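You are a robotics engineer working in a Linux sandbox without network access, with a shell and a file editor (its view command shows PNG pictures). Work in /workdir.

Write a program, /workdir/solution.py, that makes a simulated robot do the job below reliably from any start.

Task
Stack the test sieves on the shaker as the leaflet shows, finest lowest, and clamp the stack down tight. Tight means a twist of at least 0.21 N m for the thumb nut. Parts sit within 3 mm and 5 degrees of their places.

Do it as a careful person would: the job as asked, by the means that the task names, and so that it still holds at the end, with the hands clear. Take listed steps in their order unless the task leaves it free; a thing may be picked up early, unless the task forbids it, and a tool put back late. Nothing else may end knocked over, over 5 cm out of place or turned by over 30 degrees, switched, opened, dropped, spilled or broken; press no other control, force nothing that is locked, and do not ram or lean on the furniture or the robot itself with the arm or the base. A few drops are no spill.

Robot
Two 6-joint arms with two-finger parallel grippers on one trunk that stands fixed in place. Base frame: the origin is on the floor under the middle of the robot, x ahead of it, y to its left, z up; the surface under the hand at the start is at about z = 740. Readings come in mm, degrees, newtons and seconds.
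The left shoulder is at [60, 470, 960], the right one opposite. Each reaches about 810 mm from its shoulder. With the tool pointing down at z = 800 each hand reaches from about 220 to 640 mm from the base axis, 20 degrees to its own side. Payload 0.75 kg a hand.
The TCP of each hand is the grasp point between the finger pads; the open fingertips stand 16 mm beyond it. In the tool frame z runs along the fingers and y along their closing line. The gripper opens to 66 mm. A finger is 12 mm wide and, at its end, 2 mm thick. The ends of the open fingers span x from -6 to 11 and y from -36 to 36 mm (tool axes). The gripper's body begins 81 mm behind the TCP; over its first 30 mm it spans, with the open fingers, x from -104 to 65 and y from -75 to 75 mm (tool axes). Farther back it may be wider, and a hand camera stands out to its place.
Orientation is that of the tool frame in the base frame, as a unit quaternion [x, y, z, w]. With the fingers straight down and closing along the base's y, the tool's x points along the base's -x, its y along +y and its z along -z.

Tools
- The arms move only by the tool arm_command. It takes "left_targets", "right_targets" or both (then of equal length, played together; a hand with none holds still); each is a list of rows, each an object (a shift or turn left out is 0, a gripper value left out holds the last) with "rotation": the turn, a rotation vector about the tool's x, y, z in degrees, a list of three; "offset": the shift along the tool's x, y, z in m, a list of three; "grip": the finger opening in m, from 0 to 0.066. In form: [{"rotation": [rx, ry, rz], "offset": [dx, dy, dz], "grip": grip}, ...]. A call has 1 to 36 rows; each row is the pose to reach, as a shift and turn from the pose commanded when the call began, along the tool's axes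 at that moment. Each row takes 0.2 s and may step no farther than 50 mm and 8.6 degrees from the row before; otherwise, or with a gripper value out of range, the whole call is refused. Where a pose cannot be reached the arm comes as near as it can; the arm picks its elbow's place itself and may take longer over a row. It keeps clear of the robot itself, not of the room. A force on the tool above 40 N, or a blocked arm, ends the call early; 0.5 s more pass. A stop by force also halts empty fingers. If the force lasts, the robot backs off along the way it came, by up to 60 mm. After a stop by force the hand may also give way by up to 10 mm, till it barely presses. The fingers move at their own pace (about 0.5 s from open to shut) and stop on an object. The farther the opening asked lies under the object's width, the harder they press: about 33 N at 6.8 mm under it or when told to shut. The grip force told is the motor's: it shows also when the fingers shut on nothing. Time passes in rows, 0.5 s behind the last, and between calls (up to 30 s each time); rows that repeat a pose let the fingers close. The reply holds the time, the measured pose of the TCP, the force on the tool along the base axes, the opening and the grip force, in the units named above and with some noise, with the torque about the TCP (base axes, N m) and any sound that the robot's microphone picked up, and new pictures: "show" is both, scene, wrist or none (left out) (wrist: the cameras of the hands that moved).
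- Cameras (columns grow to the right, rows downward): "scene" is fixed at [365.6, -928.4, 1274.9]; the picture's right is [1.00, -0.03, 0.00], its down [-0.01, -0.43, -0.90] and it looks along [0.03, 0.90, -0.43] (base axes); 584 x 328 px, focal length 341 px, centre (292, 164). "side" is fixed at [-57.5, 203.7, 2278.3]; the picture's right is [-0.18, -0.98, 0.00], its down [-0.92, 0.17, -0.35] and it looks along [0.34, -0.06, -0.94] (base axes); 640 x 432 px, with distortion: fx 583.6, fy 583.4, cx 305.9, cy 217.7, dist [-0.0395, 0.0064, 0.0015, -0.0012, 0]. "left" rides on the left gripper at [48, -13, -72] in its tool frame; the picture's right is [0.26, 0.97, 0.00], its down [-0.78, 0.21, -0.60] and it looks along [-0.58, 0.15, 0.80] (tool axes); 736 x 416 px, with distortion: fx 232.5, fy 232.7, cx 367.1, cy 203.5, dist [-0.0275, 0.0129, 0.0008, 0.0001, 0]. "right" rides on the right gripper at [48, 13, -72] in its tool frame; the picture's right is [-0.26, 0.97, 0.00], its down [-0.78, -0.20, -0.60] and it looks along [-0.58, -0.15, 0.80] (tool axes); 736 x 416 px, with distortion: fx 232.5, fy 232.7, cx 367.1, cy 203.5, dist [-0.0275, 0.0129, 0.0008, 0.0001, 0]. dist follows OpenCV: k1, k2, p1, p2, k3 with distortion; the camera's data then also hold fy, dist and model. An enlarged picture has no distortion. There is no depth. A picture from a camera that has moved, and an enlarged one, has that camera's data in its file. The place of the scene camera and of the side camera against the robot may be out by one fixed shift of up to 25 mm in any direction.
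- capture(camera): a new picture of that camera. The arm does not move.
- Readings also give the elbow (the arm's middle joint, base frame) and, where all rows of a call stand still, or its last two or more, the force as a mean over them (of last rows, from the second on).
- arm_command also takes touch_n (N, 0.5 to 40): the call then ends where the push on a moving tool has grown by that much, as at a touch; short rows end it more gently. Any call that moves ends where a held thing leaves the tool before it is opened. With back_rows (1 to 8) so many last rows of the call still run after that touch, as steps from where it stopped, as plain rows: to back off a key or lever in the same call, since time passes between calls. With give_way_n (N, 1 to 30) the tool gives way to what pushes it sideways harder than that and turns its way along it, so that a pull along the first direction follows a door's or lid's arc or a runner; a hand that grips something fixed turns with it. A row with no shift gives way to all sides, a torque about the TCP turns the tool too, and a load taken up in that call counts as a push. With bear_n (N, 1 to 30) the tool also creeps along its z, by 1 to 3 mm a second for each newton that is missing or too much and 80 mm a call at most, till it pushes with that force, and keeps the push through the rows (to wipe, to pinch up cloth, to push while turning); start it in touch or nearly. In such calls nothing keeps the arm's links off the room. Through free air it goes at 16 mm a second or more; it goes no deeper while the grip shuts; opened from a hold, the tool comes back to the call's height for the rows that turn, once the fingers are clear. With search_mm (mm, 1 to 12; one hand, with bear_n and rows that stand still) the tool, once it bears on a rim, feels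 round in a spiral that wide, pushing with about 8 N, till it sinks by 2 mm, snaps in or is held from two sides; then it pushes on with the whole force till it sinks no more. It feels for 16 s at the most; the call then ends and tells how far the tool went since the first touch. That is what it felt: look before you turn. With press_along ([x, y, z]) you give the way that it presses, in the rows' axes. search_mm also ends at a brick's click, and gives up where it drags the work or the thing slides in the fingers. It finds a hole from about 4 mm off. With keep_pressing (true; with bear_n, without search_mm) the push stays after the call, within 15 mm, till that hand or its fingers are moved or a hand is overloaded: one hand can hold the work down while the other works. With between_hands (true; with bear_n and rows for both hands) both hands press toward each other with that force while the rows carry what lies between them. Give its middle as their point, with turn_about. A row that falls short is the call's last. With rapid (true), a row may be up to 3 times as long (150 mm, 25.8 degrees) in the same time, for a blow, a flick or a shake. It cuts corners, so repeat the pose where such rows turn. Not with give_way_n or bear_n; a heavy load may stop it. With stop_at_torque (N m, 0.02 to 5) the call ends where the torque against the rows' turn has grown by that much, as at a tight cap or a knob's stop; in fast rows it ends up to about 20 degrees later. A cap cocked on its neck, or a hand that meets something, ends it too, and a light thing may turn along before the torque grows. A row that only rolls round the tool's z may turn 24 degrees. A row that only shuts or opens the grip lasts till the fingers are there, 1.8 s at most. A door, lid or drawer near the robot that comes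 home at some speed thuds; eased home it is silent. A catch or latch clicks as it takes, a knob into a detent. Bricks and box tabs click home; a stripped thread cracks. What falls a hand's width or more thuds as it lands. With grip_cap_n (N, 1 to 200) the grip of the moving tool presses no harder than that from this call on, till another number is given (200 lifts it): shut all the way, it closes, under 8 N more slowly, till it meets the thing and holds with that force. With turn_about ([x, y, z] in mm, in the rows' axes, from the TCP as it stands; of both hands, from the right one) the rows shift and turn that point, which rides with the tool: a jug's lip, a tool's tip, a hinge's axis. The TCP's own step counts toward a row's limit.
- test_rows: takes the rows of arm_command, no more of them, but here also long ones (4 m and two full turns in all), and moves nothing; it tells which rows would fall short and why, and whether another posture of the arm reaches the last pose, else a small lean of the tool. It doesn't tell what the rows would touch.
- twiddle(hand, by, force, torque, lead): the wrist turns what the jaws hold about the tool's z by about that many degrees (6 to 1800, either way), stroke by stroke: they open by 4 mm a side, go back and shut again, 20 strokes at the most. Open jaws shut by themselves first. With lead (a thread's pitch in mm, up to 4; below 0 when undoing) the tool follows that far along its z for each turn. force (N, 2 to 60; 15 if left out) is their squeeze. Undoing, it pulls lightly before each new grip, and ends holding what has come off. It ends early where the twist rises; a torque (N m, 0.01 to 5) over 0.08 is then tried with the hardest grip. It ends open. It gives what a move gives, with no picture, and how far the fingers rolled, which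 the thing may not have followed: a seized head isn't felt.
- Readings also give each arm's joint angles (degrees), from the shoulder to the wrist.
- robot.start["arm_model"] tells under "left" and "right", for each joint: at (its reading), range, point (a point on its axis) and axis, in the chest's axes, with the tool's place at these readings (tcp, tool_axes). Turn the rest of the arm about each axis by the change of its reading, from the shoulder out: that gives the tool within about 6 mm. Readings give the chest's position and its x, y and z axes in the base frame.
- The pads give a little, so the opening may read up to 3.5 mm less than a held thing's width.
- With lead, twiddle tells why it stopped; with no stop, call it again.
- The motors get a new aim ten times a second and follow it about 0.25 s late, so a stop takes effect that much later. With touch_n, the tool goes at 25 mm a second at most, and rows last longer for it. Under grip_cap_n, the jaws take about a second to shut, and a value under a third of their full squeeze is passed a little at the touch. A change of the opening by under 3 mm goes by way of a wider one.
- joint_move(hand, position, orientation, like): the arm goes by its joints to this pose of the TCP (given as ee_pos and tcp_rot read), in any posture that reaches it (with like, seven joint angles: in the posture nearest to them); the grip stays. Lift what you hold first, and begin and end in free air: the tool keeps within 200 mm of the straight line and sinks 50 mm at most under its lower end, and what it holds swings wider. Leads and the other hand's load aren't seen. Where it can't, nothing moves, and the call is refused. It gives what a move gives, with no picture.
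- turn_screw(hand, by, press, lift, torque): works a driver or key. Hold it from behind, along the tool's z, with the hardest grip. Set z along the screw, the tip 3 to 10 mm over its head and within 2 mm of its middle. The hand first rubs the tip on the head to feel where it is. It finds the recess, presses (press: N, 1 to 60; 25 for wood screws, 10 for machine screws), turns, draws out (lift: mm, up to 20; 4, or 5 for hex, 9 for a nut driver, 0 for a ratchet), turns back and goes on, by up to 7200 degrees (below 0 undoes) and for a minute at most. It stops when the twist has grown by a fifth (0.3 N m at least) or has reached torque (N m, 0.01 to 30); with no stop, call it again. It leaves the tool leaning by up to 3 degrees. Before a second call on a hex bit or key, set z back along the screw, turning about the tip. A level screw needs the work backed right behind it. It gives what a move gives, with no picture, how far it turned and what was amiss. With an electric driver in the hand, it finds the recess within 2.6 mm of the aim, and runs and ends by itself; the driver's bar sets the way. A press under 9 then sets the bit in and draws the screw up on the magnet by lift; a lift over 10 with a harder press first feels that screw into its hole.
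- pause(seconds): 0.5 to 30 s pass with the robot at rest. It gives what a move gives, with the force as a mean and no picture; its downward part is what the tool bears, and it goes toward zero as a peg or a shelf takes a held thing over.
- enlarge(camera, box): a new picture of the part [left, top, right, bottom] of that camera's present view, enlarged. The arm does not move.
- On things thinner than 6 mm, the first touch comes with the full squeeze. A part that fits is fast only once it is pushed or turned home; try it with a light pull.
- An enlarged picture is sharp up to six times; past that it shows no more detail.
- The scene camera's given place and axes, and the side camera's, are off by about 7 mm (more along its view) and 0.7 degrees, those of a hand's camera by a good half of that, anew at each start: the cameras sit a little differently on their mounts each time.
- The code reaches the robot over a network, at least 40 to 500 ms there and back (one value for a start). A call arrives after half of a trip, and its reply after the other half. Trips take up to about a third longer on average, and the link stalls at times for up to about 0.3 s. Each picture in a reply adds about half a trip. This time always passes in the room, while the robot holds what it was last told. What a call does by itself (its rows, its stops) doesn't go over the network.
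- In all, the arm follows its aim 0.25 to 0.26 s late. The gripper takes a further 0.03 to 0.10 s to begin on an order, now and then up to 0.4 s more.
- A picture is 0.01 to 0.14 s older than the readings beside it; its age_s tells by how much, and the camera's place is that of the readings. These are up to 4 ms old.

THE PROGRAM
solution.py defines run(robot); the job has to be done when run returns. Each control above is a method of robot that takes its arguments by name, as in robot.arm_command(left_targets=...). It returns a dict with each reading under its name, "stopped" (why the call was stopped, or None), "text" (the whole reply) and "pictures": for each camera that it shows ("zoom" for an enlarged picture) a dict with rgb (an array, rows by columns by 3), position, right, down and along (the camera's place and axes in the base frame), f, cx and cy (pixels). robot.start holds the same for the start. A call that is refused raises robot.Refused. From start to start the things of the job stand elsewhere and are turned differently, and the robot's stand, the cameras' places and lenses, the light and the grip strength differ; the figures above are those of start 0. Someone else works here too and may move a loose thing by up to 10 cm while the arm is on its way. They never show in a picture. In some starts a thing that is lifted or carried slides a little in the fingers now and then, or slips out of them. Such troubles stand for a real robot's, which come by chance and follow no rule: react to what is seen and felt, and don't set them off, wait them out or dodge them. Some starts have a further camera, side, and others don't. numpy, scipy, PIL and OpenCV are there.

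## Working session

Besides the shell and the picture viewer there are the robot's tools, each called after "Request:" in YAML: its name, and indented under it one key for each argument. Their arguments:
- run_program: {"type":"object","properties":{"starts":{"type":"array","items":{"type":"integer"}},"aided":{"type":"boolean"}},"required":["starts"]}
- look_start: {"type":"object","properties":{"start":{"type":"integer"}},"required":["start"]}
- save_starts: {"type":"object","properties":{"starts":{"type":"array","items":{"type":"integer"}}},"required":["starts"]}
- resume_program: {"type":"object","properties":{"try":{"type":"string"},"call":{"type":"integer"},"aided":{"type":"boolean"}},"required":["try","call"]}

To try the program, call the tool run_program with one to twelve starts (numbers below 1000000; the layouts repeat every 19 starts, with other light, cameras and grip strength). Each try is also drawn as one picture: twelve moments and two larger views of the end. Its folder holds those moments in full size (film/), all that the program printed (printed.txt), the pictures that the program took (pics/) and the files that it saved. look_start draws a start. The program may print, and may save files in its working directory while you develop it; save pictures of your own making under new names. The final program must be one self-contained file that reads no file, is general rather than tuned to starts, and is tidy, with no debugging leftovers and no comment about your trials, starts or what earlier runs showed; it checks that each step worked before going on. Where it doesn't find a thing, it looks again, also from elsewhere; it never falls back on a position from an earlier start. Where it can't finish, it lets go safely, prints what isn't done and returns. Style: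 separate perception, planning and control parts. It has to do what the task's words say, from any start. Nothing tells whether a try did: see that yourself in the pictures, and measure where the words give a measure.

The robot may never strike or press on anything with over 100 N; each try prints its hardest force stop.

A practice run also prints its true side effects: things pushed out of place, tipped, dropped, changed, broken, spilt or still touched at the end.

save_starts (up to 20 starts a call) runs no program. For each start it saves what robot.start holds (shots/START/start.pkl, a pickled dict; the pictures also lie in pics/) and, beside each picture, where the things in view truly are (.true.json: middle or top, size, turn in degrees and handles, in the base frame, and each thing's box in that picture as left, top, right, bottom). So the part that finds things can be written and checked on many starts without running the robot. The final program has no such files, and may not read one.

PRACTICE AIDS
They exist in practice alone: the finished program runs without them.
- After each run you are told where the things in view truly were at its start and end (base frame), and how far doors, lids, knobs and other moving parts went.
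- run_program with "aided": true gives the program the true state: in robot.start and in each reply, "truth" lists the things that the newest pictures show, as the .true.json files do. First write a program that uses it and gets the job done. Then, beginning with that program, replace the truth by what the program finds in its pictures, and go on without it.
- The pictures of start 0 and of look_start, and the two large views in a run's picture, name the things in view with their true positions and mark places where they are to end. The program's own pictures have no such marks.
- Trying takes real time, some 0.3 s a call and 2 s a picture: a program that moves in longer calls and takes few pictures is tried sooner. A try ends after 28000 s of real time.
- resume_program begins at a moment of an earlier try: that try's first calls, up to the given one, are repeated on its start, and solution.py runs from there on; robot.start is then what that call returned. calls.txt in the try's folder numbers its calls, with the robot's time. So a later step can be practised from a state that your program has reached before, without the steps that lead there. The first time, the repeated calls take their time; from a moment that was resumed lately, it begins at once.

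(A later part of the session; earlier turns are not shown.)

```bash
cd /workdir; cat src/c_belief.py src/d_vision.py
```

```text
# -------------------------------------------------------------- perception

class Body:
    """A thing on the table (holder None, pose in the base frame) or in a hand (pose in its tool frame)."""

    def __init__(self, name, shape, slot):
        self.name, self.shape, self.slot = name, shape, slot
        self.pose = self.holder = None
        self.placed = self.label_known = False
        self.quality = 0.0


class Belief:
    """One Kalman filter over the poses of all things and the errors of both arms.

    An arm's true pose differs from its readings by an offset, a scale and a sag of the joints, by
    the place of its base, and by a drift that is only the same at nearby poses.
    """
    OFFSET, SCALE, SAG, BASE, DRIFT, MOUNT = (slice(6 * i, 6 * i + 6) for i in range(6))
    SPREAD = np.r_[np.array([1.5, 1.5, 1.5, 3, 3, 3]) * DEG, [0.008] * 6, np.array([0, 1, 1, 1, 1, 0]) * 0.4 * DEG / 300,
                   [6, 6, 6], [0.5 * DEG] * 3, [0.8] * 3, [0.22 * DEG] * 3, [3, 3, 5], [0.6 * DEG] * 3]
    MID_POSTURE = np.array([0, 40, 70, 0, 70, 0]) * DEG

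    def __init__(self, chains, mounts, shapes):
        self.chains, self.mounts = chains, mounts
        size = len(self.SPREAD)
        self.slots = {hand: np.arange(size) + size * i for i, hand in enumerate(HANDS)}
        self.errors = {hand: np.zeros(size) for hand in HANDS}
        self.postures = {}
        self.bodies = {name: Body(name, shape, np.arange(6) + 2 * size + 6 * i)
                       for i, (name, shape) in enumerate(shapes.items())}
        self.cov = np.diag(np.r_[self.SPREAD, self.SPREAD, np.zeros(6 * len(shapes))] ** 2)

    def known(self):
        return [body for body in self.bodies.values() if body.pose is not None]

    def _tool(self, hand, q):
        chain, error = self.chains[hand], self.errors[hand]
        frames = chain.frames(q)
        twists = chain.twists(frames)
        lever = twists[2] + np.cross(twists[3:].T, carry(frames[-1], np.array([0, 0, -110.0])))[:, 2]
        away = q - self.MID_POSTURE
        about = shift(*chain.shoulder)
        pose = (about @ to_pose(error[self.BASE]) @ inv(about)
                @ chain.tool(q + error[self.OFFSET] + error[self.SCALE] * away + error[self.SAG] * lever))
        return pose @ to_pose(error[self.DRIFT]), np.c_[twists, twists * away, twists * lever,
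                                                        adjoint(about), adjoint(pose), np.zeros((6, 6))]

    def tool(self, hand, q=None):
        """Where the tool truly is, now or in the posture q."""
        return self._tool(hand, self.postures[hand] if q is None else q)[0]

    def mount(self, hand):
        return self.mounts[hand] @ to_pose(self.errors[hand][self.MOUNT])

    def camera(self, hand):
        return self.tool(hand) @ self.mount(hand)

    def place(self, body):
        return body.pose if body.holder is None else self.tool(body.holder) @ body.pose

    def posture_for(self, hand, goal, rounds=4):
        """The posture to be read when the tool truly is at goal."""
        chain, read = self.chains[hand], goal
        for _ in range(rounds):
            q = chain.joints(read)
            read = chain.tool(q) @ inv(self.tool(hand, q)) @ goal
        return chain.joints(read)

    def moved(self, hand, q):
        if hand in self.postures:
            step = to_step(inv(self.chains[hand].tool(self.postures[hand])) @ self.chains[hand].tool(q))
            keep = math.exp(-norm(step[:3]) / 200 - norm(step[3:]) / (45 * DEG))
            rows = self.slots[hand][self.DRIFT]
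            self.errors[hand][self.DRIFT] *= keep
            self.cov[rows] *= keep
            self.cov[:, rows] *= keep
            self.cov[rows, rows] += (1 - keep ** 2) * self.SPREAD[self.DRIFT] ** 2
        self.postures[hand] = q

    def assume(self, body, pose, spread, holder=None):
        """Forgets what was known of a body's pose.

        The spread, in mm and degrees along its axes, is relative to the holder or else to the shaker.
        """
        body.pose, body.holder = pose, holder
        self.cov[body.slot] = self.cov[:, body.slot] = 0
        shaker = self.bodies["shaker"]
        if holder is None and body is not shaker:
            follow = adjoint(inv(pose) @ shaker.pose)
            self.cov[body.slot] = follow @ self.cov[shaker.slot]
            self.cov[:, body.slot] = self.cov[:, shaker.slot] @ follow.T
        self.loosen(body, spread)

    def loosen(self, body, spread, about=None):
        """Lets a body move by this spread, along its own axes or those of the frame about."""
        motion = np.eye(6) if about is None else adjoint(inv(body.pose) @ about)
        motion = motion * spread * [1, 1, 1, DEG, DEG, DEG]
        self.cov[np.ix_(body.slot, body.slot)] += motion @ motion.T

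    def respin(self, body, angle):
        """Turns the frame of a round body about its axis."""
        body.pose = body.pose @ turn_z(angle)
        change = adjoint(turn_z(-angle))
        self.cov[body.slot] = change @ self.cov[body.slot]
        self.cov[:, body.slot] = self.cov[:, body.slot] @ change.T

    def sight(self, hand, body):
        """A body's pose in a hand's camera, and how it depends on the state."""
        tool, by_arm = self._tool(hand, self.postures[hand])
        camera, place = tool @ self.mount(hand), self.place(body)
        motion = np.zeros((6, len(self.cov)))
        motion[:, self.slots[hand]] -= by_arm
        motion[:, self.slots[hand][self.MOUNT]] -= adjoint(camera)
        if body.holder:
            motion[:, self.slots[body.holder]] += self._tool(body.holder, self.postures[body.holder])[1]
        if body.slot is not None:
            motion[:, body.slot] += adjoint(place)
        return inv(camera) @ place, adjoint(inv(place)) @ motion

    def absorb(self, hand, body, match):
        """Updates the state with a match of the body's edges in that hand's picture."""
        doubt = np.diag((body.shape.doubt * np.array([1, 1, 1, DEG, DEG, DEG])) ** 2)
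        soften = inv(4 * np.eye(6) + match.information @ doubt)
        information, pull = soften @ match.information, soften @ match.pull
        total = np.zeros(len(self.cov))
        for _ in range(3):
            pose, motion = self.sight(hand, body)
            gain = self.cov @ motion.T @ inv(np.eye(6) + information @ motion @ self.cov @ motion.T)
            change = gain @ (pull - information @ (to_step(inv(match.pose) @ pose) - motion @ total)) - total
            total += change
            for side in HANDS:
                self.errors[side] += change[self.slots[side]]
            for other in self.known():
                other.pose = other.pose @ to_pose(change[other.slot])
        self.cov -= gain @ information @ motion @ self.cov
        self.cov = (self.cov + self.cov.T) / 2


class View:
    """A picture from a hand's camera. Points are given in the camera's frame."""

    def __init__(self, hand, picture, opening):
        self.hand, self.rgb, self.opening = hand, np.asarray(picture["rgb"]), opening
        self.size = np.array(self.rgb.shape[1::-1])
        self.focal = np.array([picture["f"], picture.get("fy", picture["f"])])
        self.centre = np.array([picture["cx"], picture["cy"]]) - 0.5
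        self.dist = picture.get("dist", np.zeros(5))
        self.tone = 16 * np.sqrt(self.rgb.astype(np.float32) + 8)
        self.fields = {}

    def project(self, points):
        flat = np.clip(points[..., :2] / np.maximum(points[..., 2:], 1e-3), -3, 3)
        x, y = flat[..., 0], flat[..., 1]
        k1, k2, p1, p2, k3 = self.dist
        r = x * x + y * y
        scale = 1 + r * (k1 + r * (k2 + r * k3))
        return self.centre + self.focal * np.stack([x * scale + 2 * p1 * x * y + p2 * (r + 2 * x * x),
                                                    y * scale + 2 * p2 * x * y + p1 * (r + 2 * y * y)], -1)

    def contains(self, points, border=4):
        pixels = self.project(points)
        return ((pixels > border) & (pixels < self.size - 1 - border)).all(-1) & (points[..., 2] > 10)

    def field(self, blur):
        if blur not in self.fields:
            self.fields[blur] = cv2.GaussianBlur(edge_field(self.tone), (0, 0), blur)
        return self.fields[blur]

    def nearest_edges(self, pixels, normals, spread):
        """For each pixel, the offset along its normal to the likeliest edge, and that edge's weight."""
        width = int(2.5 * spread) + 1
        across = pixels[:, None] + np.arange(-width - 4, width + 5)[:, None] * normals[:, None]
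        along = (normals[:, ::-1] * (1, -1))[:, None]
        profile = sum(sample(self.tone, across + k * along) for k in range(-2, 3)) / 5
        slope = norm(gaussian_filter1d(profile, 0.9, axis=1, order=1), axis=-1)[:, 3:-3]
        before, here, after = slope[:, :-2], slope[:, 1:-1], slope[:, 2:]
        peak = (here >= before) & (here > after) & (here > 1.2)
        offset = np.arange(-width, width + 1) + peak * (before - after) / (2 * np.minimum(before - 2 * here + after, -1e-6))
        weight = peak * here / (here + 4) * np.exp(-0.5 * (offset / spread) ** 2)
        best = np.arange(len(pixels)), weight.argmax(1)
        return offset[best], weight[best]


def sample(image, pixels):
    return cv2.remap(image, pixels.astype(np.float32), None, cv2.INTER_LINEAR, borderMode=cv2.BORDER_REPLICATE)


def edge_field(tone):
    """Edge strength, from 0 to 1, as a vector at twice the angle of the edge's normal."""
    smooth = cv2.GaussianBlur(tone, (0, 0), 0.8)
    gx, gy = cv2.Sobel(smooth, -1, 1, 0) / 8, cv2.Sobel(smooth, -1, 0, 1) / 8
    field = np.dstack([(gx * gx - gy * gy).sum(2), (2 * gx * gy).sum(2)])
    slope = np.sqrt(norm(field, axis=2, keepdims=True))
    return field / (slope * (slope + 5) + 1e-6)


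def doubled(normals):
    return np.c_[normals[:, 0] ** 2 - normals[:, 1] ** 2, 2 * normals[:, 0] * normals[:, 1]]


class Match:
    """A shape laid over a picture, and moved until its edges lie on the picture's."""
    DRAWS = np.random.default_rng(0).standard_normal((4000, 6))

    def __init__(self, view, shape, expected, cov, screens):
        self.view, self.shape, self.screens = view, shape, screens
        self.expected, self.cov = expected, cov + np.diag([1e-4] * 3 + [1e-8] * 3)
        self.pose, self.score, self.support, self.share = expected, -np.inf, 0.0, 0.0
        self.information, self.pull = np.zeros((6, 6)), np.zeros(6)
        edges = self._visible(expected)
        if len(edges) < 12:
            return
        best = self._search(expected, edges, None)
        for _ in range(3):
            if best[2] > 0.97:
                break
            again = self._search(best[0], edges, 5.0)
            if again[1] < best[1] + 0.01:
                break
            best = again
        self.pose = best[0]
        edges = self._visible(self.pose)
        if len(edges) >= 12:
            self.pose, self.score, self.support, self.information, self.pull = self._refine(self.pose, edges, (1.5, 1.2, 1.2))

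    def _visible(self, pose):
        edges = self.shape.edges(inv(pose)[:3, 3])
        points = carry(pose, edges[:, :3])
        shown = self.view.contains(points)
        shown[shown] = unscreened(points[shown], self.screens)
        self.share = shown.mean()
        return edges[shown]

    def _linearise(self, pose, edges):
        """Pixels, edge normals, and the pixels' motion with the pose."""
        points = carry(pose, edges[:, :3])
        pixels = self.view.project(points)
        by_shift = np.stack([self.view.project(points + 0.01 * axis) - pixels for axis in pose[:3, :3].T], -1) / 0.01
        motion = np.concatenate([by_shift, np.cross(edges[:, None, :3], by_shift)], -1)
        if not self.shape.period:
            motion[..., 5] = 0
        normals = (by_shift @ edges[:, 3:, None])[:, ::-1, 0] * (1, -1)
        return pixels, normals / (norm(normals, axis=1, keepdims=True) + 1e-9), motion

    def _search(self, pose, edges, within):
        """Draws poses round this one, at most some pixels away, and refines those that best fit the blurred edges."""
        pixels, normals, motion = self._linearise(pose, edges[::1 + len(edges) // 110])
        metric = np.einsum("nij,nik->jk", motion, motion) / len(pixels)
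        cov = inv(inv(self.cov) + metric / within ** 2 * 2) if within else self.cov
        spread = math.sqrt(np.trace(metric @ cov) / 2)
        draws = self.DRAWS[:int(min(4000, 300 + 200 * spread))]
        steps = 1.2 * draws @ np.linalg.cholesky(cov).T
        moves = np.einsum("nij,mj->mni", motion, steps)
        blur = float(np.clip(round(spread / 5), 1, 6))
        fits = (sample(self.view.field(blur), pixels + moves) * doubled(normals)).sum(2).mean(1)
        fits *= np.exp(-0.008 * (draws ** 2).sum(1))
        starts = [pose]
        for _ in range(int(min(6, 2 * spread))):
            best = fits.argmax()
            starts.append(pose @ to_pose(steps[best]))
            fits[norm(moves - moves[best], axis=2).mean(1) < 1.5 * blur] = -np.inf
        spreads = np.linspace(1 + 1.3 * blur, 1.2, 4)
        return max((self._refine(start, edges, spreads) for start in starts), key=lambda result: result[1])

    def _refine(self, pose, edges, spreads):
        prior = inv(self.cov)
        for spread in spreads:
            pixels, normals, motion = self._linearise(pose, edges)
            rows = np.einsum("ni,nij->nj", normals, motion)
            offsets, weights = self.view.nearest_edges(pixels, normals, spread)
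            away, step = to_step(inv(self.expected) @ pose), np.zeros(6)
            for _ in range(3):
                trust = weights / (1 + ((offsets - rows @ step) / max(0.6, spread / 2.5)) ** 2)
                information, pull = rows.T @ (rows * trust[:, None]), rows.T @ (trust * offsets)
                step = np.linalg.solve(information + prior, pull - prior @ away)
            pose = pose @ to_pose(step)
        self.surprise = (away + step) @ prior @ (away + step)
        score = weights.mean() - 0.002 * self.surprise
        return pose, score, (weights > 0.2).mean(), information, pull - information @ step


def unscreened(points, screens):
    """Which points no screen hides. A screen: solids, their frame's view of the camera, and a margin."""
    free = np.ones(len(points), bool)
    for solids, camera, margin in screens:
        local = carry(camera, points)
        for solid in solids:
            free &= ~hidden_by(solid, local, camera[:3, 3], margin)
    return free
```

```bash
cd /workdir; cat src/e_scene.py src/f_plan.py
```

```text
RINGS = ("pan", "purple", "blue", "green", "yellow", "orange", "red", "black")
HUES = {"purple": 268, "blue": 214, "green": 135, "yellow": 47, "orange": 24, "red": 2}
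STACK = RINGS + ("cover",)
NUTS = ("first nut", "second nut")
SHAPES = {"shaker": Shaker(), "pan": Pan(), **{name: Sieve() for name in RINGS[1:]},
          "cover": Cover(), "yoke": Yoke(), **{name: Nut() for name in NUTS}}


class Scene:
    """Finds the things in pictures and keeps the belief about them up to date."""
    CORNER, CELLS, CELL = np.array([200.0, -680.0]), (330, 760), 2.0
    ON_TABLE = (40, 40, 0.1, 0.1, 0.1, 4)

    def __init__(self, belief):
        self.belief, self.bodies = belief, belief.bodies

    def screens(self, view, body=None):
        camera = self.belief.camera(view.hand)
        found = [(other.shape.solids, inv(self.belief.place(other)) @ camera, -1.0)
                 for other in self.belief.known() if other is not body]
        return found + [(Fingers(view.opening).solids, self.belief.mount(view.hand), 1.0)]

    def match(self, view, body, within=None):
        """Fits a body in a picture; within says how many mm off its line of sight it may lie."""
        pose, motion = self.belief.sight(view.hand, body)
        cov = motion @ self.belief.cov @ motion.T
        if within:
            ray = inv(pose)[:3, 3] / norm(pose[:3, 3])
            across = np.c_[np.eye(3) - np.outer(ray, ray), np.zeros((3, 3))]
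            cov = cov - cov @ across.T @ np.linalg.solve(across @ cov @ across.T + within ** 2 * np.eye(3), across @ cov)
        return Match(view, body.shape, pose, cov, [] if body.slot is None else self.screens(view, body))

    def track(self, view, body, support=0.6, share=0.25):
        match = self.match(view, body)
        found = match.support >= support and match.share >= share
        if found:
            self.belief.absorb(view.hand, body, match)
            body.quality = max(body.quality, match.score * match.share)
        return found

    def track_fingers(self, view):
        fingers = Body("fingers", Fingers(view.opening), None)
        fingers.pose, fingers.holder = np.eye(4), view.hand
        return self.track(view, fingers, 0.8)

    def shown(self, view, body):
        """The share of a body's outline that a picture should show."""
        points = carry(self.belief.sight(view.hand, body)[0], body.shape.stencil[::4, :3])
        return (view.contains(points) & unscreened(points, self.screens(view, body))).mean()

    def candidates(self, view, shape, count):
        """The places on the table where the shape's outline best fits the picture, as seen from above."""
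        top = TABLE_Z + shape.height
        cells = np.stack(np.indices(self.CELLS), -1) * self.CELL + self.CORNER
        points = carry(inv(self.belief.camera(view.hand)),
                       np.dstack([cells, np.full(self.CELLS, top + shape.stencil[0, 2])]))
        valid = cv2.erode(view.contains(points).astype(np.uint8), np.ones((5, 5)))
        field = cv2.GaussianBlur(edge_field(sample(view.tone, view.project(points))) * valid[..., None], (0, 0), 1.0)
        half = int(shape.radius / self.CELL) + 2
        yaws = np.arange(0, shape.period, 4 * DEG) if shape.period else [0.0]
        best, best_yaw = np.zeros(self.CELLS), np.zeros(self.CELLS)
        for yaw in yaws:
            spots = np.rint(carry(turn_z(yaw), shape.stencil[:, :3])[:, :2] / self.CELL).astype(int) + half
            along = carry(turn_z(yaw), shape.stencil[:, 3:])
            kernel = np.zeros((2 * half + 1, 2 * half + 1, 2), np.float32)
            np.add.at(kernel, tuple(spots.T), doubled(along[:, :2] * (1, -1)) / len(spots))
            fit = sum(cv2.filter2D(field[..., i], -1, kernel[..., i], borderType=cv2.BORDER_CONSTANT) for i in (0, 1))
            best_yaw[fit > best] = yaw
            best = np.maximum(best, fit)
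        peaks = np.argwhere((best == maximum_filter(best, 15)) & (best > 0.3))
        peaks = sorted(map(tuple, peaks), key=lambda cell: -best[cell])
        poses = [upright(*cells[cell], top, best_yaw[cell]) for cell in peaks]
        return [pose for pose in poses if not self.taken(pose, shape)][:count]

    def taken(self, pose, shape):
        """Whether a known thing stands where this one would."""
        girth = shape.half_width if isinstance(shape, Yoke) else min(shape.radius, 60)
        points = pose[None, :3, 3] + np.array([[0, 0, 0], [0, 0, -8], [0, 0, -16]])
        return any(distance_to(solid, carry(inv(other.pose), points)).min() < 0.6 * girth
                   for other in self.belief.known() if other.holder is None for solid in other.shape.solids)

    def colours(self, view, match, points):
        """The colours at these points of a matched body, over the colour of the table around it."""
        eye, shape = inv(match.pose)[:3, 3], match.shape
        around = np.vstack([circle(shape.radius + gap, -shape.height, 40) for gap in (14, 24)])[:, :3]
        around = around[~hidden_by(shape.solids[0], around, eye, 3)]
        found = []
        for group in (points, around):
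            group = carry(match.pose, group)
            group = group[view.contains(group, 1) & unscreened(group, match.screens)]
            if not len(group):
                return np.zeros((1, 3))
            found.append(sample(view.rgb, view.project(group)[None])[0].astype(float))
        table = found[1][found[1].sum(1) >= np.median(found[1].sum(1))]
        return found[0] / np.maximum(np.median(table, 0), 1)

    def paint(self, view, match):
        """Hue, saturation and lightness of a matched body."""
        eye, shape = inv(match.pose)[:3, 3], match.shape
        if isinstance(shape, Sieve):
            spots = np.vstack([circle(37.25, 0, 40), facing(circle(shape.radius, -9, 60), eye),
                               seen_into(circle(shape.bore, -8, 60), eye, shape.bore - 0.5)])
        elif isinstance(shape, Yoke):
            spots = outline(65, 6, 0, 5)
        else:
            spots = circle(0.7 * shape.radius, shape.stencil[0, 2], 40)
        colours = self.colours(view, match, spots[:, :3])
        chroma = np.ptp(colours, axis=1) / (colours.max(1) + 0.05)
        vivid = np.median(colours[chroma >= np.median(chroma)], 0)
        hue, saturation, _ = cv2.cvtColor(vivid.astype(np.float32)[None, None], cv2.COLOR_RGB2HSV)[0, 0]
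        return hue, saturation, np.percentile(colours.mean(1), 30)

    def trial(self, view, name, pose):
        """Fits the named body at a candidate place, without changing the belief."""
        body = self.bodies[name]
        kept = body.pose, body.holder, self.belief.cov.copy()
        self.belief.assume(body, pose, self.ON_TABLE)
        match = self.match(view, body, 9 if isinstance(body.shape, (Sieve, Cover, Nut)) else 4)
        body.pose, body.holder, self.belief.cov = kept
        return match

    def adopt(self, view, name, pose, match):
        body = self.bodies[name]
        self.belief.assume(body, pose, self.ON_TABLE)
        self.belief.absorb(view.hand, body, match)
        body.label_known, body.quality = False, match.score * match.share

    def find_shaker(self, view):
        for pose in self.candidates(view, SHAPES["shaker"], 3):
            pose = upright(*pose[:3, 3], wrap(heading(pose), math.pi))
            match = self.trial(view, "shaker", pose)
            if match.support > 0.8 and match.share > 0.3:
                self.adopt(view, "shaker", pose, match)
                return True
        return False

    def ring_name(self, view, match):
        hue, saturation, lightness = self.paint(view, match)
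        if saturation > 0.28:
            return min(HUES, key=lambda name: abs(wrap(hue - HUES[name], 360)))
        return "black" if lightness < 0.29 else "pan"

    def clutter(self, view, match):
        """The share of a body's surroundings that is not plain table."""
        eye, shape = inv(match.pose)[:3, 3], match.shape
        around = np.vstack([circle(shape.radius + gap, -shape.height, 60) for gap in (10, 18)])[:, :3]
        points = carry(match.pose, around[~hidden_by(shape.solids[0], around, eye, 6)])
        points = points[view.contains(points) & unscreened(points, match.screens)]
        return (norm(sample(view.field(1.0), view.project(points)[None]), axis=2) > 0.3).mean() if len(points) else 1.0

    def identify(self, view, kind, pose):
        """The name, pose and match of what lies at a candidate place, if it is one of the parts."""
        poses = {name: upright(*pose[:2, 3], TABLE_Z + SHAPES[name].height, heading(pose)) for name in SHAPES}
        match = self.trial(view, kind, poses[kind])
        if match.share < 0.6 or kind != "yoke" and self.clutter(view, match) > 0.45:
            return None
        if self.taken(self.belief.camera(view.hand) @ match.pose, match.shape):
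            return None
        name = kind
        if kind == "black" and match.score > 0.3:
            name = self.ring_name(view, match)
            if name == "pan":
                rivals = {rival: self.trial(view, rival, poses[rival]) for rival in ("pan", "cover")}
                name = max(rivals, key=lambda rival: rivals[rival].score)
                match = rivals[name]
        elif kind in NUTS:
            hue, saturation, lightness = self.paint(view, match)
            if not (25 < hue < 70 and saturation > 0.15 or lightness > 1.1 and match.score > 0.7):
                return None
            name = next((nut for nut in NUTS if self.bodies[nut].pose is None), None)
        least = 0.48 if name in STACK else 0.6
        return (name, poses[name], match) if name and match.score > least else None

    def sweep(self, view):
        """Checks the parts that a picture should show on the table, and looks in it for the missing ones."""
        shaker = self.bodies["shaker"]
        if shaker.pose is None:
            if not self.find_shaker(view):
                return
        elif self.shown(view, shaker) > 0.3:
            self.track(view, shaker, 0.8, 0.2)
        eye = self.belief.camera(view.hand)[:2, 3]
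        for body in sorted(self.belief.known(), key=lambda body: norm(body.pose[:2, 3] - eye)):
            if body is not shaker and not body.placed and not body.holder and self.shown(view, body) > 0.8:
                if not self.track(view, body, 0.65):
                    body.pose = None
        for kind, names in (("black", STACK), (NUTS[0], NUTS), ("yoke", ("yoke",))):
            if any(self.bodies[name].pose is None or self.bodies[name].quality < 0.5 for name in names):
                for pose in self.candidates(view, SHAPES[kind], len(names) + 3):
                    found = not self.taken(pose, SHAPES[kind]) and self.identify(view, kind, pose)
                    if found and self.outdoes(self.bodies[found[0]], found[2]):
                        self.adopt(view, *found)

    @staticmethod
    def outdoes(body, match):
        return body.pose is None or not body.placed and not body.holder and match.score * match.share > body.quality + 0.05

    def read_label(self, view, body):
        """Turns a sieve's frame so that its x runs through the two labels."""
        pose = self.belief.sight(view.hand, body)[0]
        wall = circle(body.shape.radius, -9, 360)
        sight = inv(pose)[:3, 3] - wall[:, :3]
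        points = carry(pose, wall[:, :3])
        seen = (sight[:, :2] * wall[:, :2]).sum(1) > 0.12 * body.shape.radius * norm(sight, axis=1)
        seen &= view.contains(points) & unscreened(points, self.screens(view, body))
        if seen.sum() < 90:
            return
        rows = np.stack([carry(pose @ shift(z=z), wall[seen, :3]) for z in np.linspace(-3.5, 3.5, 8)])
        colours = np.log(sample(view.rgb, view.project(rows)) + 5.0)
        white = (colours.min(2) - (0.8 * colours.max(2) if body.name in HUES else 0)).max(0)
        angles, yaws = np.arctan2(wall[seen, 1], wall[seen, 0]), np.arange(180) * DEG
        masks = (abs(wrap(angles - yaws[:, None], math.pi)) < body.shape.label).astype(float)
        masks -= masks.mean(1, keepdims=True)
        white -= white.mean()
        fits = masks @ white / (norm(masks, axis=1) * norm(white) + 1e-9)
        if fits.max() > 0.7 and white.std() > 0.1:
            self.belief.respin(body, yaws[fits.argmax()])
            body.label_known = True


# ---------------------------------------------------------------- planning

def box_points(low, high, spacing):
    """Points on the faces of a box."""
    axes = [np.linspace(a, b, 2 + int((b - a) / spacing)) for a, b in zip(low, high)]
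    points = np.stack(np.meshgrid(*axes), -1).reshape(-1, 3)
    return points[((points == low) | (points == high)).any(1)]


def gripper_points(opening):
    """Points on the gripper, in the tool frame."""
    points = [box_points((-30, -75, -105), (30, 75, -81), 9), box_points((-104, -22, -150), (-30, 22, -108), 9),
              box_points((40, -25, -92), (66, 25, -68), 9), box_points((-38, -45, -215), (38, 45, -105), 16)]
    for rise, side in itertools.product(np.arange(0, 95, 6.0), (-1, 1)):
        y = sorted(side * (opening / 2 + np.array([0, Fingers.thickness + 0.47 * rise])))
        points.append(box_points((max(-30, Fingers.far - 0.38 * rise), y[0], Fingers.tip - rise),
                                 (min(30, Fingers.near + 0.33 * rise), y[1], Fingers.tip - rise), 9))
    return np.unique(np.vstack(points), axis=0)


class Grip:
    """A way to hold a part: which hand, how it leans, and its spin about the part's upright axis."""

    def __init__(self, hand, shape, twist, lean, spin):
        self.hand, self.shape, self.twist, self.lean, self.spin = hand, shape, twist, lean, spin

    def spun(self, spin):
        return Grip(self.hand, self.shape, self.twist, self.lean, spin)

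    def tool(self, pose):
        """The tool's pose on a part at pose; the spin counts from the base's x."""
        return (pose @ turn_z(self.spin - heading(pose)) @ shift(*self.shape.pinch) @ tool_down(self.twist, self.lean)
                @ shift(-Fingers.middle, 0, 5 - Fingers.tip))


class Move:
    """One pick and place: the grip, the turn on the way, and the spot on the table if it is only a stopover."""

    def __init__(self, cost, grip, turn, spot=None):
        self.cost, self.grip, self.turn, self.spot = cost, grip, turn, spot


class Planner:
    SPINS = np.arange(24) * 15 * DEG
    WIDE = 30.0

    def __init__(self, belief):
        self.belief, self.bodies = belief, belief.bodies
        self.clouds, self.backdrop = {}, []

    def fence(self):
        """The leaflet leans back behind the parts on the left: keeps the hands out of that space."""
        x, y = self.bodies["shaker"].pose[:2, 3]
        back = max([x + 70] + [body.pose[0, 3] + min(body.shape.radius, 40) for body in self.belief.known()
                               if body.pose[1, 3] > y + 60]) + 25 - x
        slope = 28 * DEG
        self.backdrop = [np.array([[-math.cos(slope), 0, math.sin(slope), back * math.cos(slope) + 45 * math.sin(slope)],
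                                   [0, -1, 0, 40], [0, 0, 1, -225]])]

    def gap(self, points, skip=()):
        """How far these points stay from the things that stand about, up to WIDE."""
        least = self.WIDE
        for body in self.belief.known():
            if body.holder or body in skip:
                continue
            shaker = body.name == "shaker"
            local = carry(inv(body.pose), points[points[:, 2] < body.pose[2, 3] + (230 if shaker else 0) + 1.5 * self.WIDE])
            if shaker and len(local):
                least = min([least] + [max(distance_to(solid, local).min(), 8.0) for solid in self.backdrop])
            local = local[(abs(local[:, :2]) < body.shape.radius + self.WIDE).all(1)]
            if len(local):
                least = min(least, *(distance_to(solid, local).min() for solid in body.shape.solids))
        return least

    def clearance(self, hand, q, opening, load=None, skip=(), table=False):
        """How far the hand, its forearm and its load stay from other things in this posture."""
        size = 4 * math.ceil(opening / 4)
        if size not in self.clouds:
            self.clouds[size] = gripper_points(size)
        tool, frames = self.belief.tool(hand, q), self.belief.chains[hand].frames(q)
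        forearm = np.linspace(frames[2, :3, 3], frames[3, :3, 3], 24)
        side = 35 * frames[2, :3, 1]
        points = [carry(tool, self.clouds[size])] + [forearm + k * side - (0, 0, 40) for k in (-1, -0.5, 0, 0.5, 1)]
        if load:
            outline_ = load.shape.stencil[::3, :3]
            points += [carry(tool @ load.pose, outline_), carry(tool @ load.pose, outline_ * (1, 1, 0) - (0, 0, load.shape.height))]
        points = np.vstack(points)
        return min(self.gap(points, skip), points[:, 2].min() - TABLE_Z if table else self.WIDE)

    def cost(self, hand, tool, opening, skip=(), rises=(0, 30), least=4.0):
        """What it costs to stand at this pose and straight above it; infinite where that cannot be done."""
        chain, total = self.belief.chains[hand], 0.0
        if norm(tool[:3, 3] - chain.hand * tool[:3, 2] - chain.shoulder) > chain.upper + chain.fore + 20:
            return math.inf
        postures = [self.belief.posture_for(hand, shift(z=rise) @ tool, 1) for rise in rises]
        if min(map(chain.room, postures)) < 3.5 * DEG:
            return math.inf
        for q in postures:
            gap = self.clearance(hand, q, opening, skip=skip)
            if gap < least:
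                return math.inf
            total += (max(0, 20 - gap) / 10) ** 2 + (max(0, 22 * DEG - chain.room(q)) / (10 * DEG)) ** 2 + 0.03 * q[5] ** 2
        return total / len(rises)

    def grips(self, shape, spins):
        return [Grip(hand, shape, twist, lean * DEG, spin)
                for hand, twist, lean, spin in itertools.product(HANDS, shape.twists, shape.leans, spins)]

    def grip_cost(self, body, grip, pose, rises=(0, 30)):
        return self.cost(grip.hand, grip.tool(pose), grip.shape.opening, (body,), rises) + (grip.lean / (32 * DEG)) ** 2

    def ranked(self, body, grips, pose, rises=(0, 30)):
        costs = [(self.grip_cost(body, grip, pose, rises), grip) for grip in grips]
        return sorted((pair for pair in costs if pair[0] < math.inf), key=lambda pair: pair[0])

    def spins_on(self, body, pose):
        return heading(pose) + (np.array([0, math.pi]) if body.shape.period else self.SPINS)

    def spins_for(self, body, start, end_spin, end):
        """The spins at which to take a part at start so that it comes to lie as end does."""
        if body.shape.period or body.label_known:
            return end_spin - heading(end) + heading(start) + np.array([0, math.pi])
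        return self.SPINS[::2]

    def spots(self, body):
        """Free places on the table in front of and beside the shaker."""
        x, y = self.bodies["shaker"].pose[:2, 3]
        radius = min(body.shape.radius, 60)
        disc = np.vstack([circle(r, TABLE_Z + 8, 16)[:, :3] for r in (radius, radius / 2, 1)])
        found = []
        for dx, dy in itertools.product(range(-175, 30, 35), range(-315, 400, 45)):
            gap = self.gap(disc + (x + dx, y + dy, 0), (body,))
            if gap > 18:
                found.append((upright(x + dx, y + dy, TABLE_Z + body.shape.height), (self.WIDE - gap) / 12))
        return found

    def resting_place(self, hand, body):
        """A free place on the table, near by, where the hand can put down what it holds."""
        now = self.belief.place(body)
        spots = sorted(self.spots(body), key=lambda spot: 30 * spot[1] + norm(spot[0][:2, 3] - now[:2, 3]))
        for (spot, _), turn in itertools.product(spots, sorted(wrap(self.SPINS[::2]), key=abs)):
            pose = spot @ turn_z(heading(now) + turn)
            if self.cost(hand, pose @ inv(body.pose), body.shape.opening) < 4:
                return pose
        raise Trouble(f"no free place to put the {body.name} down")

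    def move(self, body, seat, endings):
        """The next move toward the seat, where endings are the grips that work there, with their costs."""
        moves = []
        for cost, ending in endings[:40]:
            picks = self.ranked(body, map(ending.spun, self.spins_for(body, body.pose, ending.spin, seat)), body.pose)
            moves += [Move(cost + more, grip, ending.spin - grip.spin) for more, grip in picks[:1]]
        best = min(moves, key=lambda move: move.cost, default=None)
        if best and best.cost < endings[0][0] + 3.5:
            return best
        other = self.stopover(body, seat, endings) if endings else None
        if best and not (other and other.cost + 2.5 < best.cost):
            return best
        if other:
            return other
        raise Trouble(f"no way to bring the {body.name} to its place")

    def stopover(self, body, seat, endings):
        """A move to a place on the table from which the part can be taken to its seat."""
        picks = self.ranked(body, self.grips(body.shape, self.spins_on(body, body.pose)), body.pose)[:120:2]
        if not picks:
            return None
        end_cost, ending = endings[0]
        shoulders = [self.belief.chains[hand].shoulder[:2] for hand in (ending.hand, picks[0][1].hand)]
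        spots = sorted(self.spots(body), key=lambda spot: 30 * spot[1] + max(norm(spot[0][:2, 3] - s) for s in shoulders))
        best = None
        for tried, (spot, crowding) in enumerate(spots[:40]):
            if best and tried > 5:
                break
            for second_cost, second in self.ranked(body, map(ending.spun, self.SPINS), spot)[:8]:
                lie = spot @ turn_z(heading(seat) - ending.spin + second.spin)
                for pick_cost, grip in picks:
                    total = end_cost + crowding + second_cost + pick_cost
                    if best and total > best.cost:
                        break
                    for spin in self.spins_for(body, lie, grip.spin, body.pose):
                        cost = total + self.grip_cost(body, grip.spun(spin), spot)
                        if cost < (best.cost if best else math.inf):
                            best = Move(cost, grip, spin - grip.spin, spot)
        return best

    def viewpoint(self, hand, target, opening, skip=(), distances=(160, 220, 300), avoid=()):
        """A tool pose from which the free half of the picture shows the target from the side, and its cost."""
        toward = target - self.belief.chains[hand].shoulder
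        ahead, mount, best = math.atan2(toward[1], toward[0]), self.belief.mount(hand), (math.inf, None)
        for (far, distance), lean, swing in itertools.product(enumerate(distances), (22, 8, 36), (0, -30, 30, -60, 60)):
            effort = 0.8 * far + abs(lean - 22) / 25 + abs(swing) / 100
            if effort > best[0]:
                continue
            tool = tool_down(ahead + swing * DEG, lean * DEG)
            ray = (tool @ mount)[:3, :3] @ np.array([0, -0.32, 0.95])
            tool[:3, 3] = target - distance * ray - (tool @ mount)[:3, 3]
            eye = (tool @ mount)[:3, 3]
            if any(norm(eye - other) < 60 for other in avoid):
                continue
            sight = np.linspace(target - 45 * ray, eye, 30)
            effort += self.cost(hand, tool, opening, rises=(0,), least=18) + (self.WIDE - self.gap(sight, skip)) / 12
            best = min(best, (effort, tool), key=lambda pair: pair[0])
        return best

    def straight(self, hand, start, end):
        """Postures along the straight line between two tool poses, without the first."""
        step = to_step(inv(start) @ end)
        count = 1 + int(max(norm(step[:3]) / 15, norm(step[3:]) / (8 * DEG)))
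        return [self.belief.posture_for(hand, blend(start, end, (i + 1) / count)) for i in range(count)]

    def route(self, hand, goal, opening, load=None):
        """Postures that take the tool to goal well clear of everything, by way of one free pose near each end."""
        chain, start = self.belief.chains[hand], self.belief.tool(hand)
        end = self.belief.posture_for(hand, goal)
        if chain.room(end) < 2 * DEG:
            raise Trouble("a pose is out of reach")
        ends = [self.clearance(hand, q, opening, load, table=True) for q in (self.belief.postures[hand], end)]

        def risk(path, floor):
            if min(map(chain.room, path)) < min(2 * DEG, chain.room(self.belief.postures[hand]) - DEG):
                return math.inf
            gaps = np.array([self.clearance(hand, q, opening, load, table=True) for q in path])
            return math.inf if gaps.min() < floor else (np.maximum(0, 24 - gaps) ** 2).sum()

        def ways_out(pose, gap):
            inward = (chain.shoulder - pose[:3, 3]) * (1, 1, 0)
            inward /= norm(inward)
            high = max(0, 1045 - pose[2, 3])
            steps = [(0, 0, 40), (0, 0, 90), (-80, 0, 25), (-110, 0, 70), 50 * inward + (0, 0, 50), 130 * inward + (0, 0, 70),
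                     40 * inward + (0, 0, high), 130 * inward + (0, 0, high), (-110, 0, high)]
            found = [(0.0, [self.belief.posture_for(hand, pose)])]
            for step in steps:
                path = found[0][1] + self.straight(hand, pose, shift(*step) @ pose)
                found.append((norm(step) + risk(path[1:], min(gap - 1.5, 8)), path))
            return [way for way in found if way[0] < math.inf]

        def span(a, b):
            return norm((a - b) * (450, 400, 300, 150, 150, 60))

        options = sorted(((out + into + span(a[-1], b[-1]), a, b) for (out, a), (into, b)
                          in itertools.product(ways_out(start, ends[0]), ways_out(goal, ends[1]))), key=lambda way: way[0])
        best, best_path = math.inf, None
        for length, a, b in options:
            if length > best:
                break
            middle = list(np.linspace(a[-1], b[-1], 2 + int(span(a[-1], b[-1]) / 15))[1:])
            length += risk(middle, min(min(ends) - 1.5, 8))
            if length < best:
                best, best_path = length, a[1:] + middle + b[-2::-1]
        if best_path is None:
            raise Trouble("no free way for the arm")
        return best_path
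```

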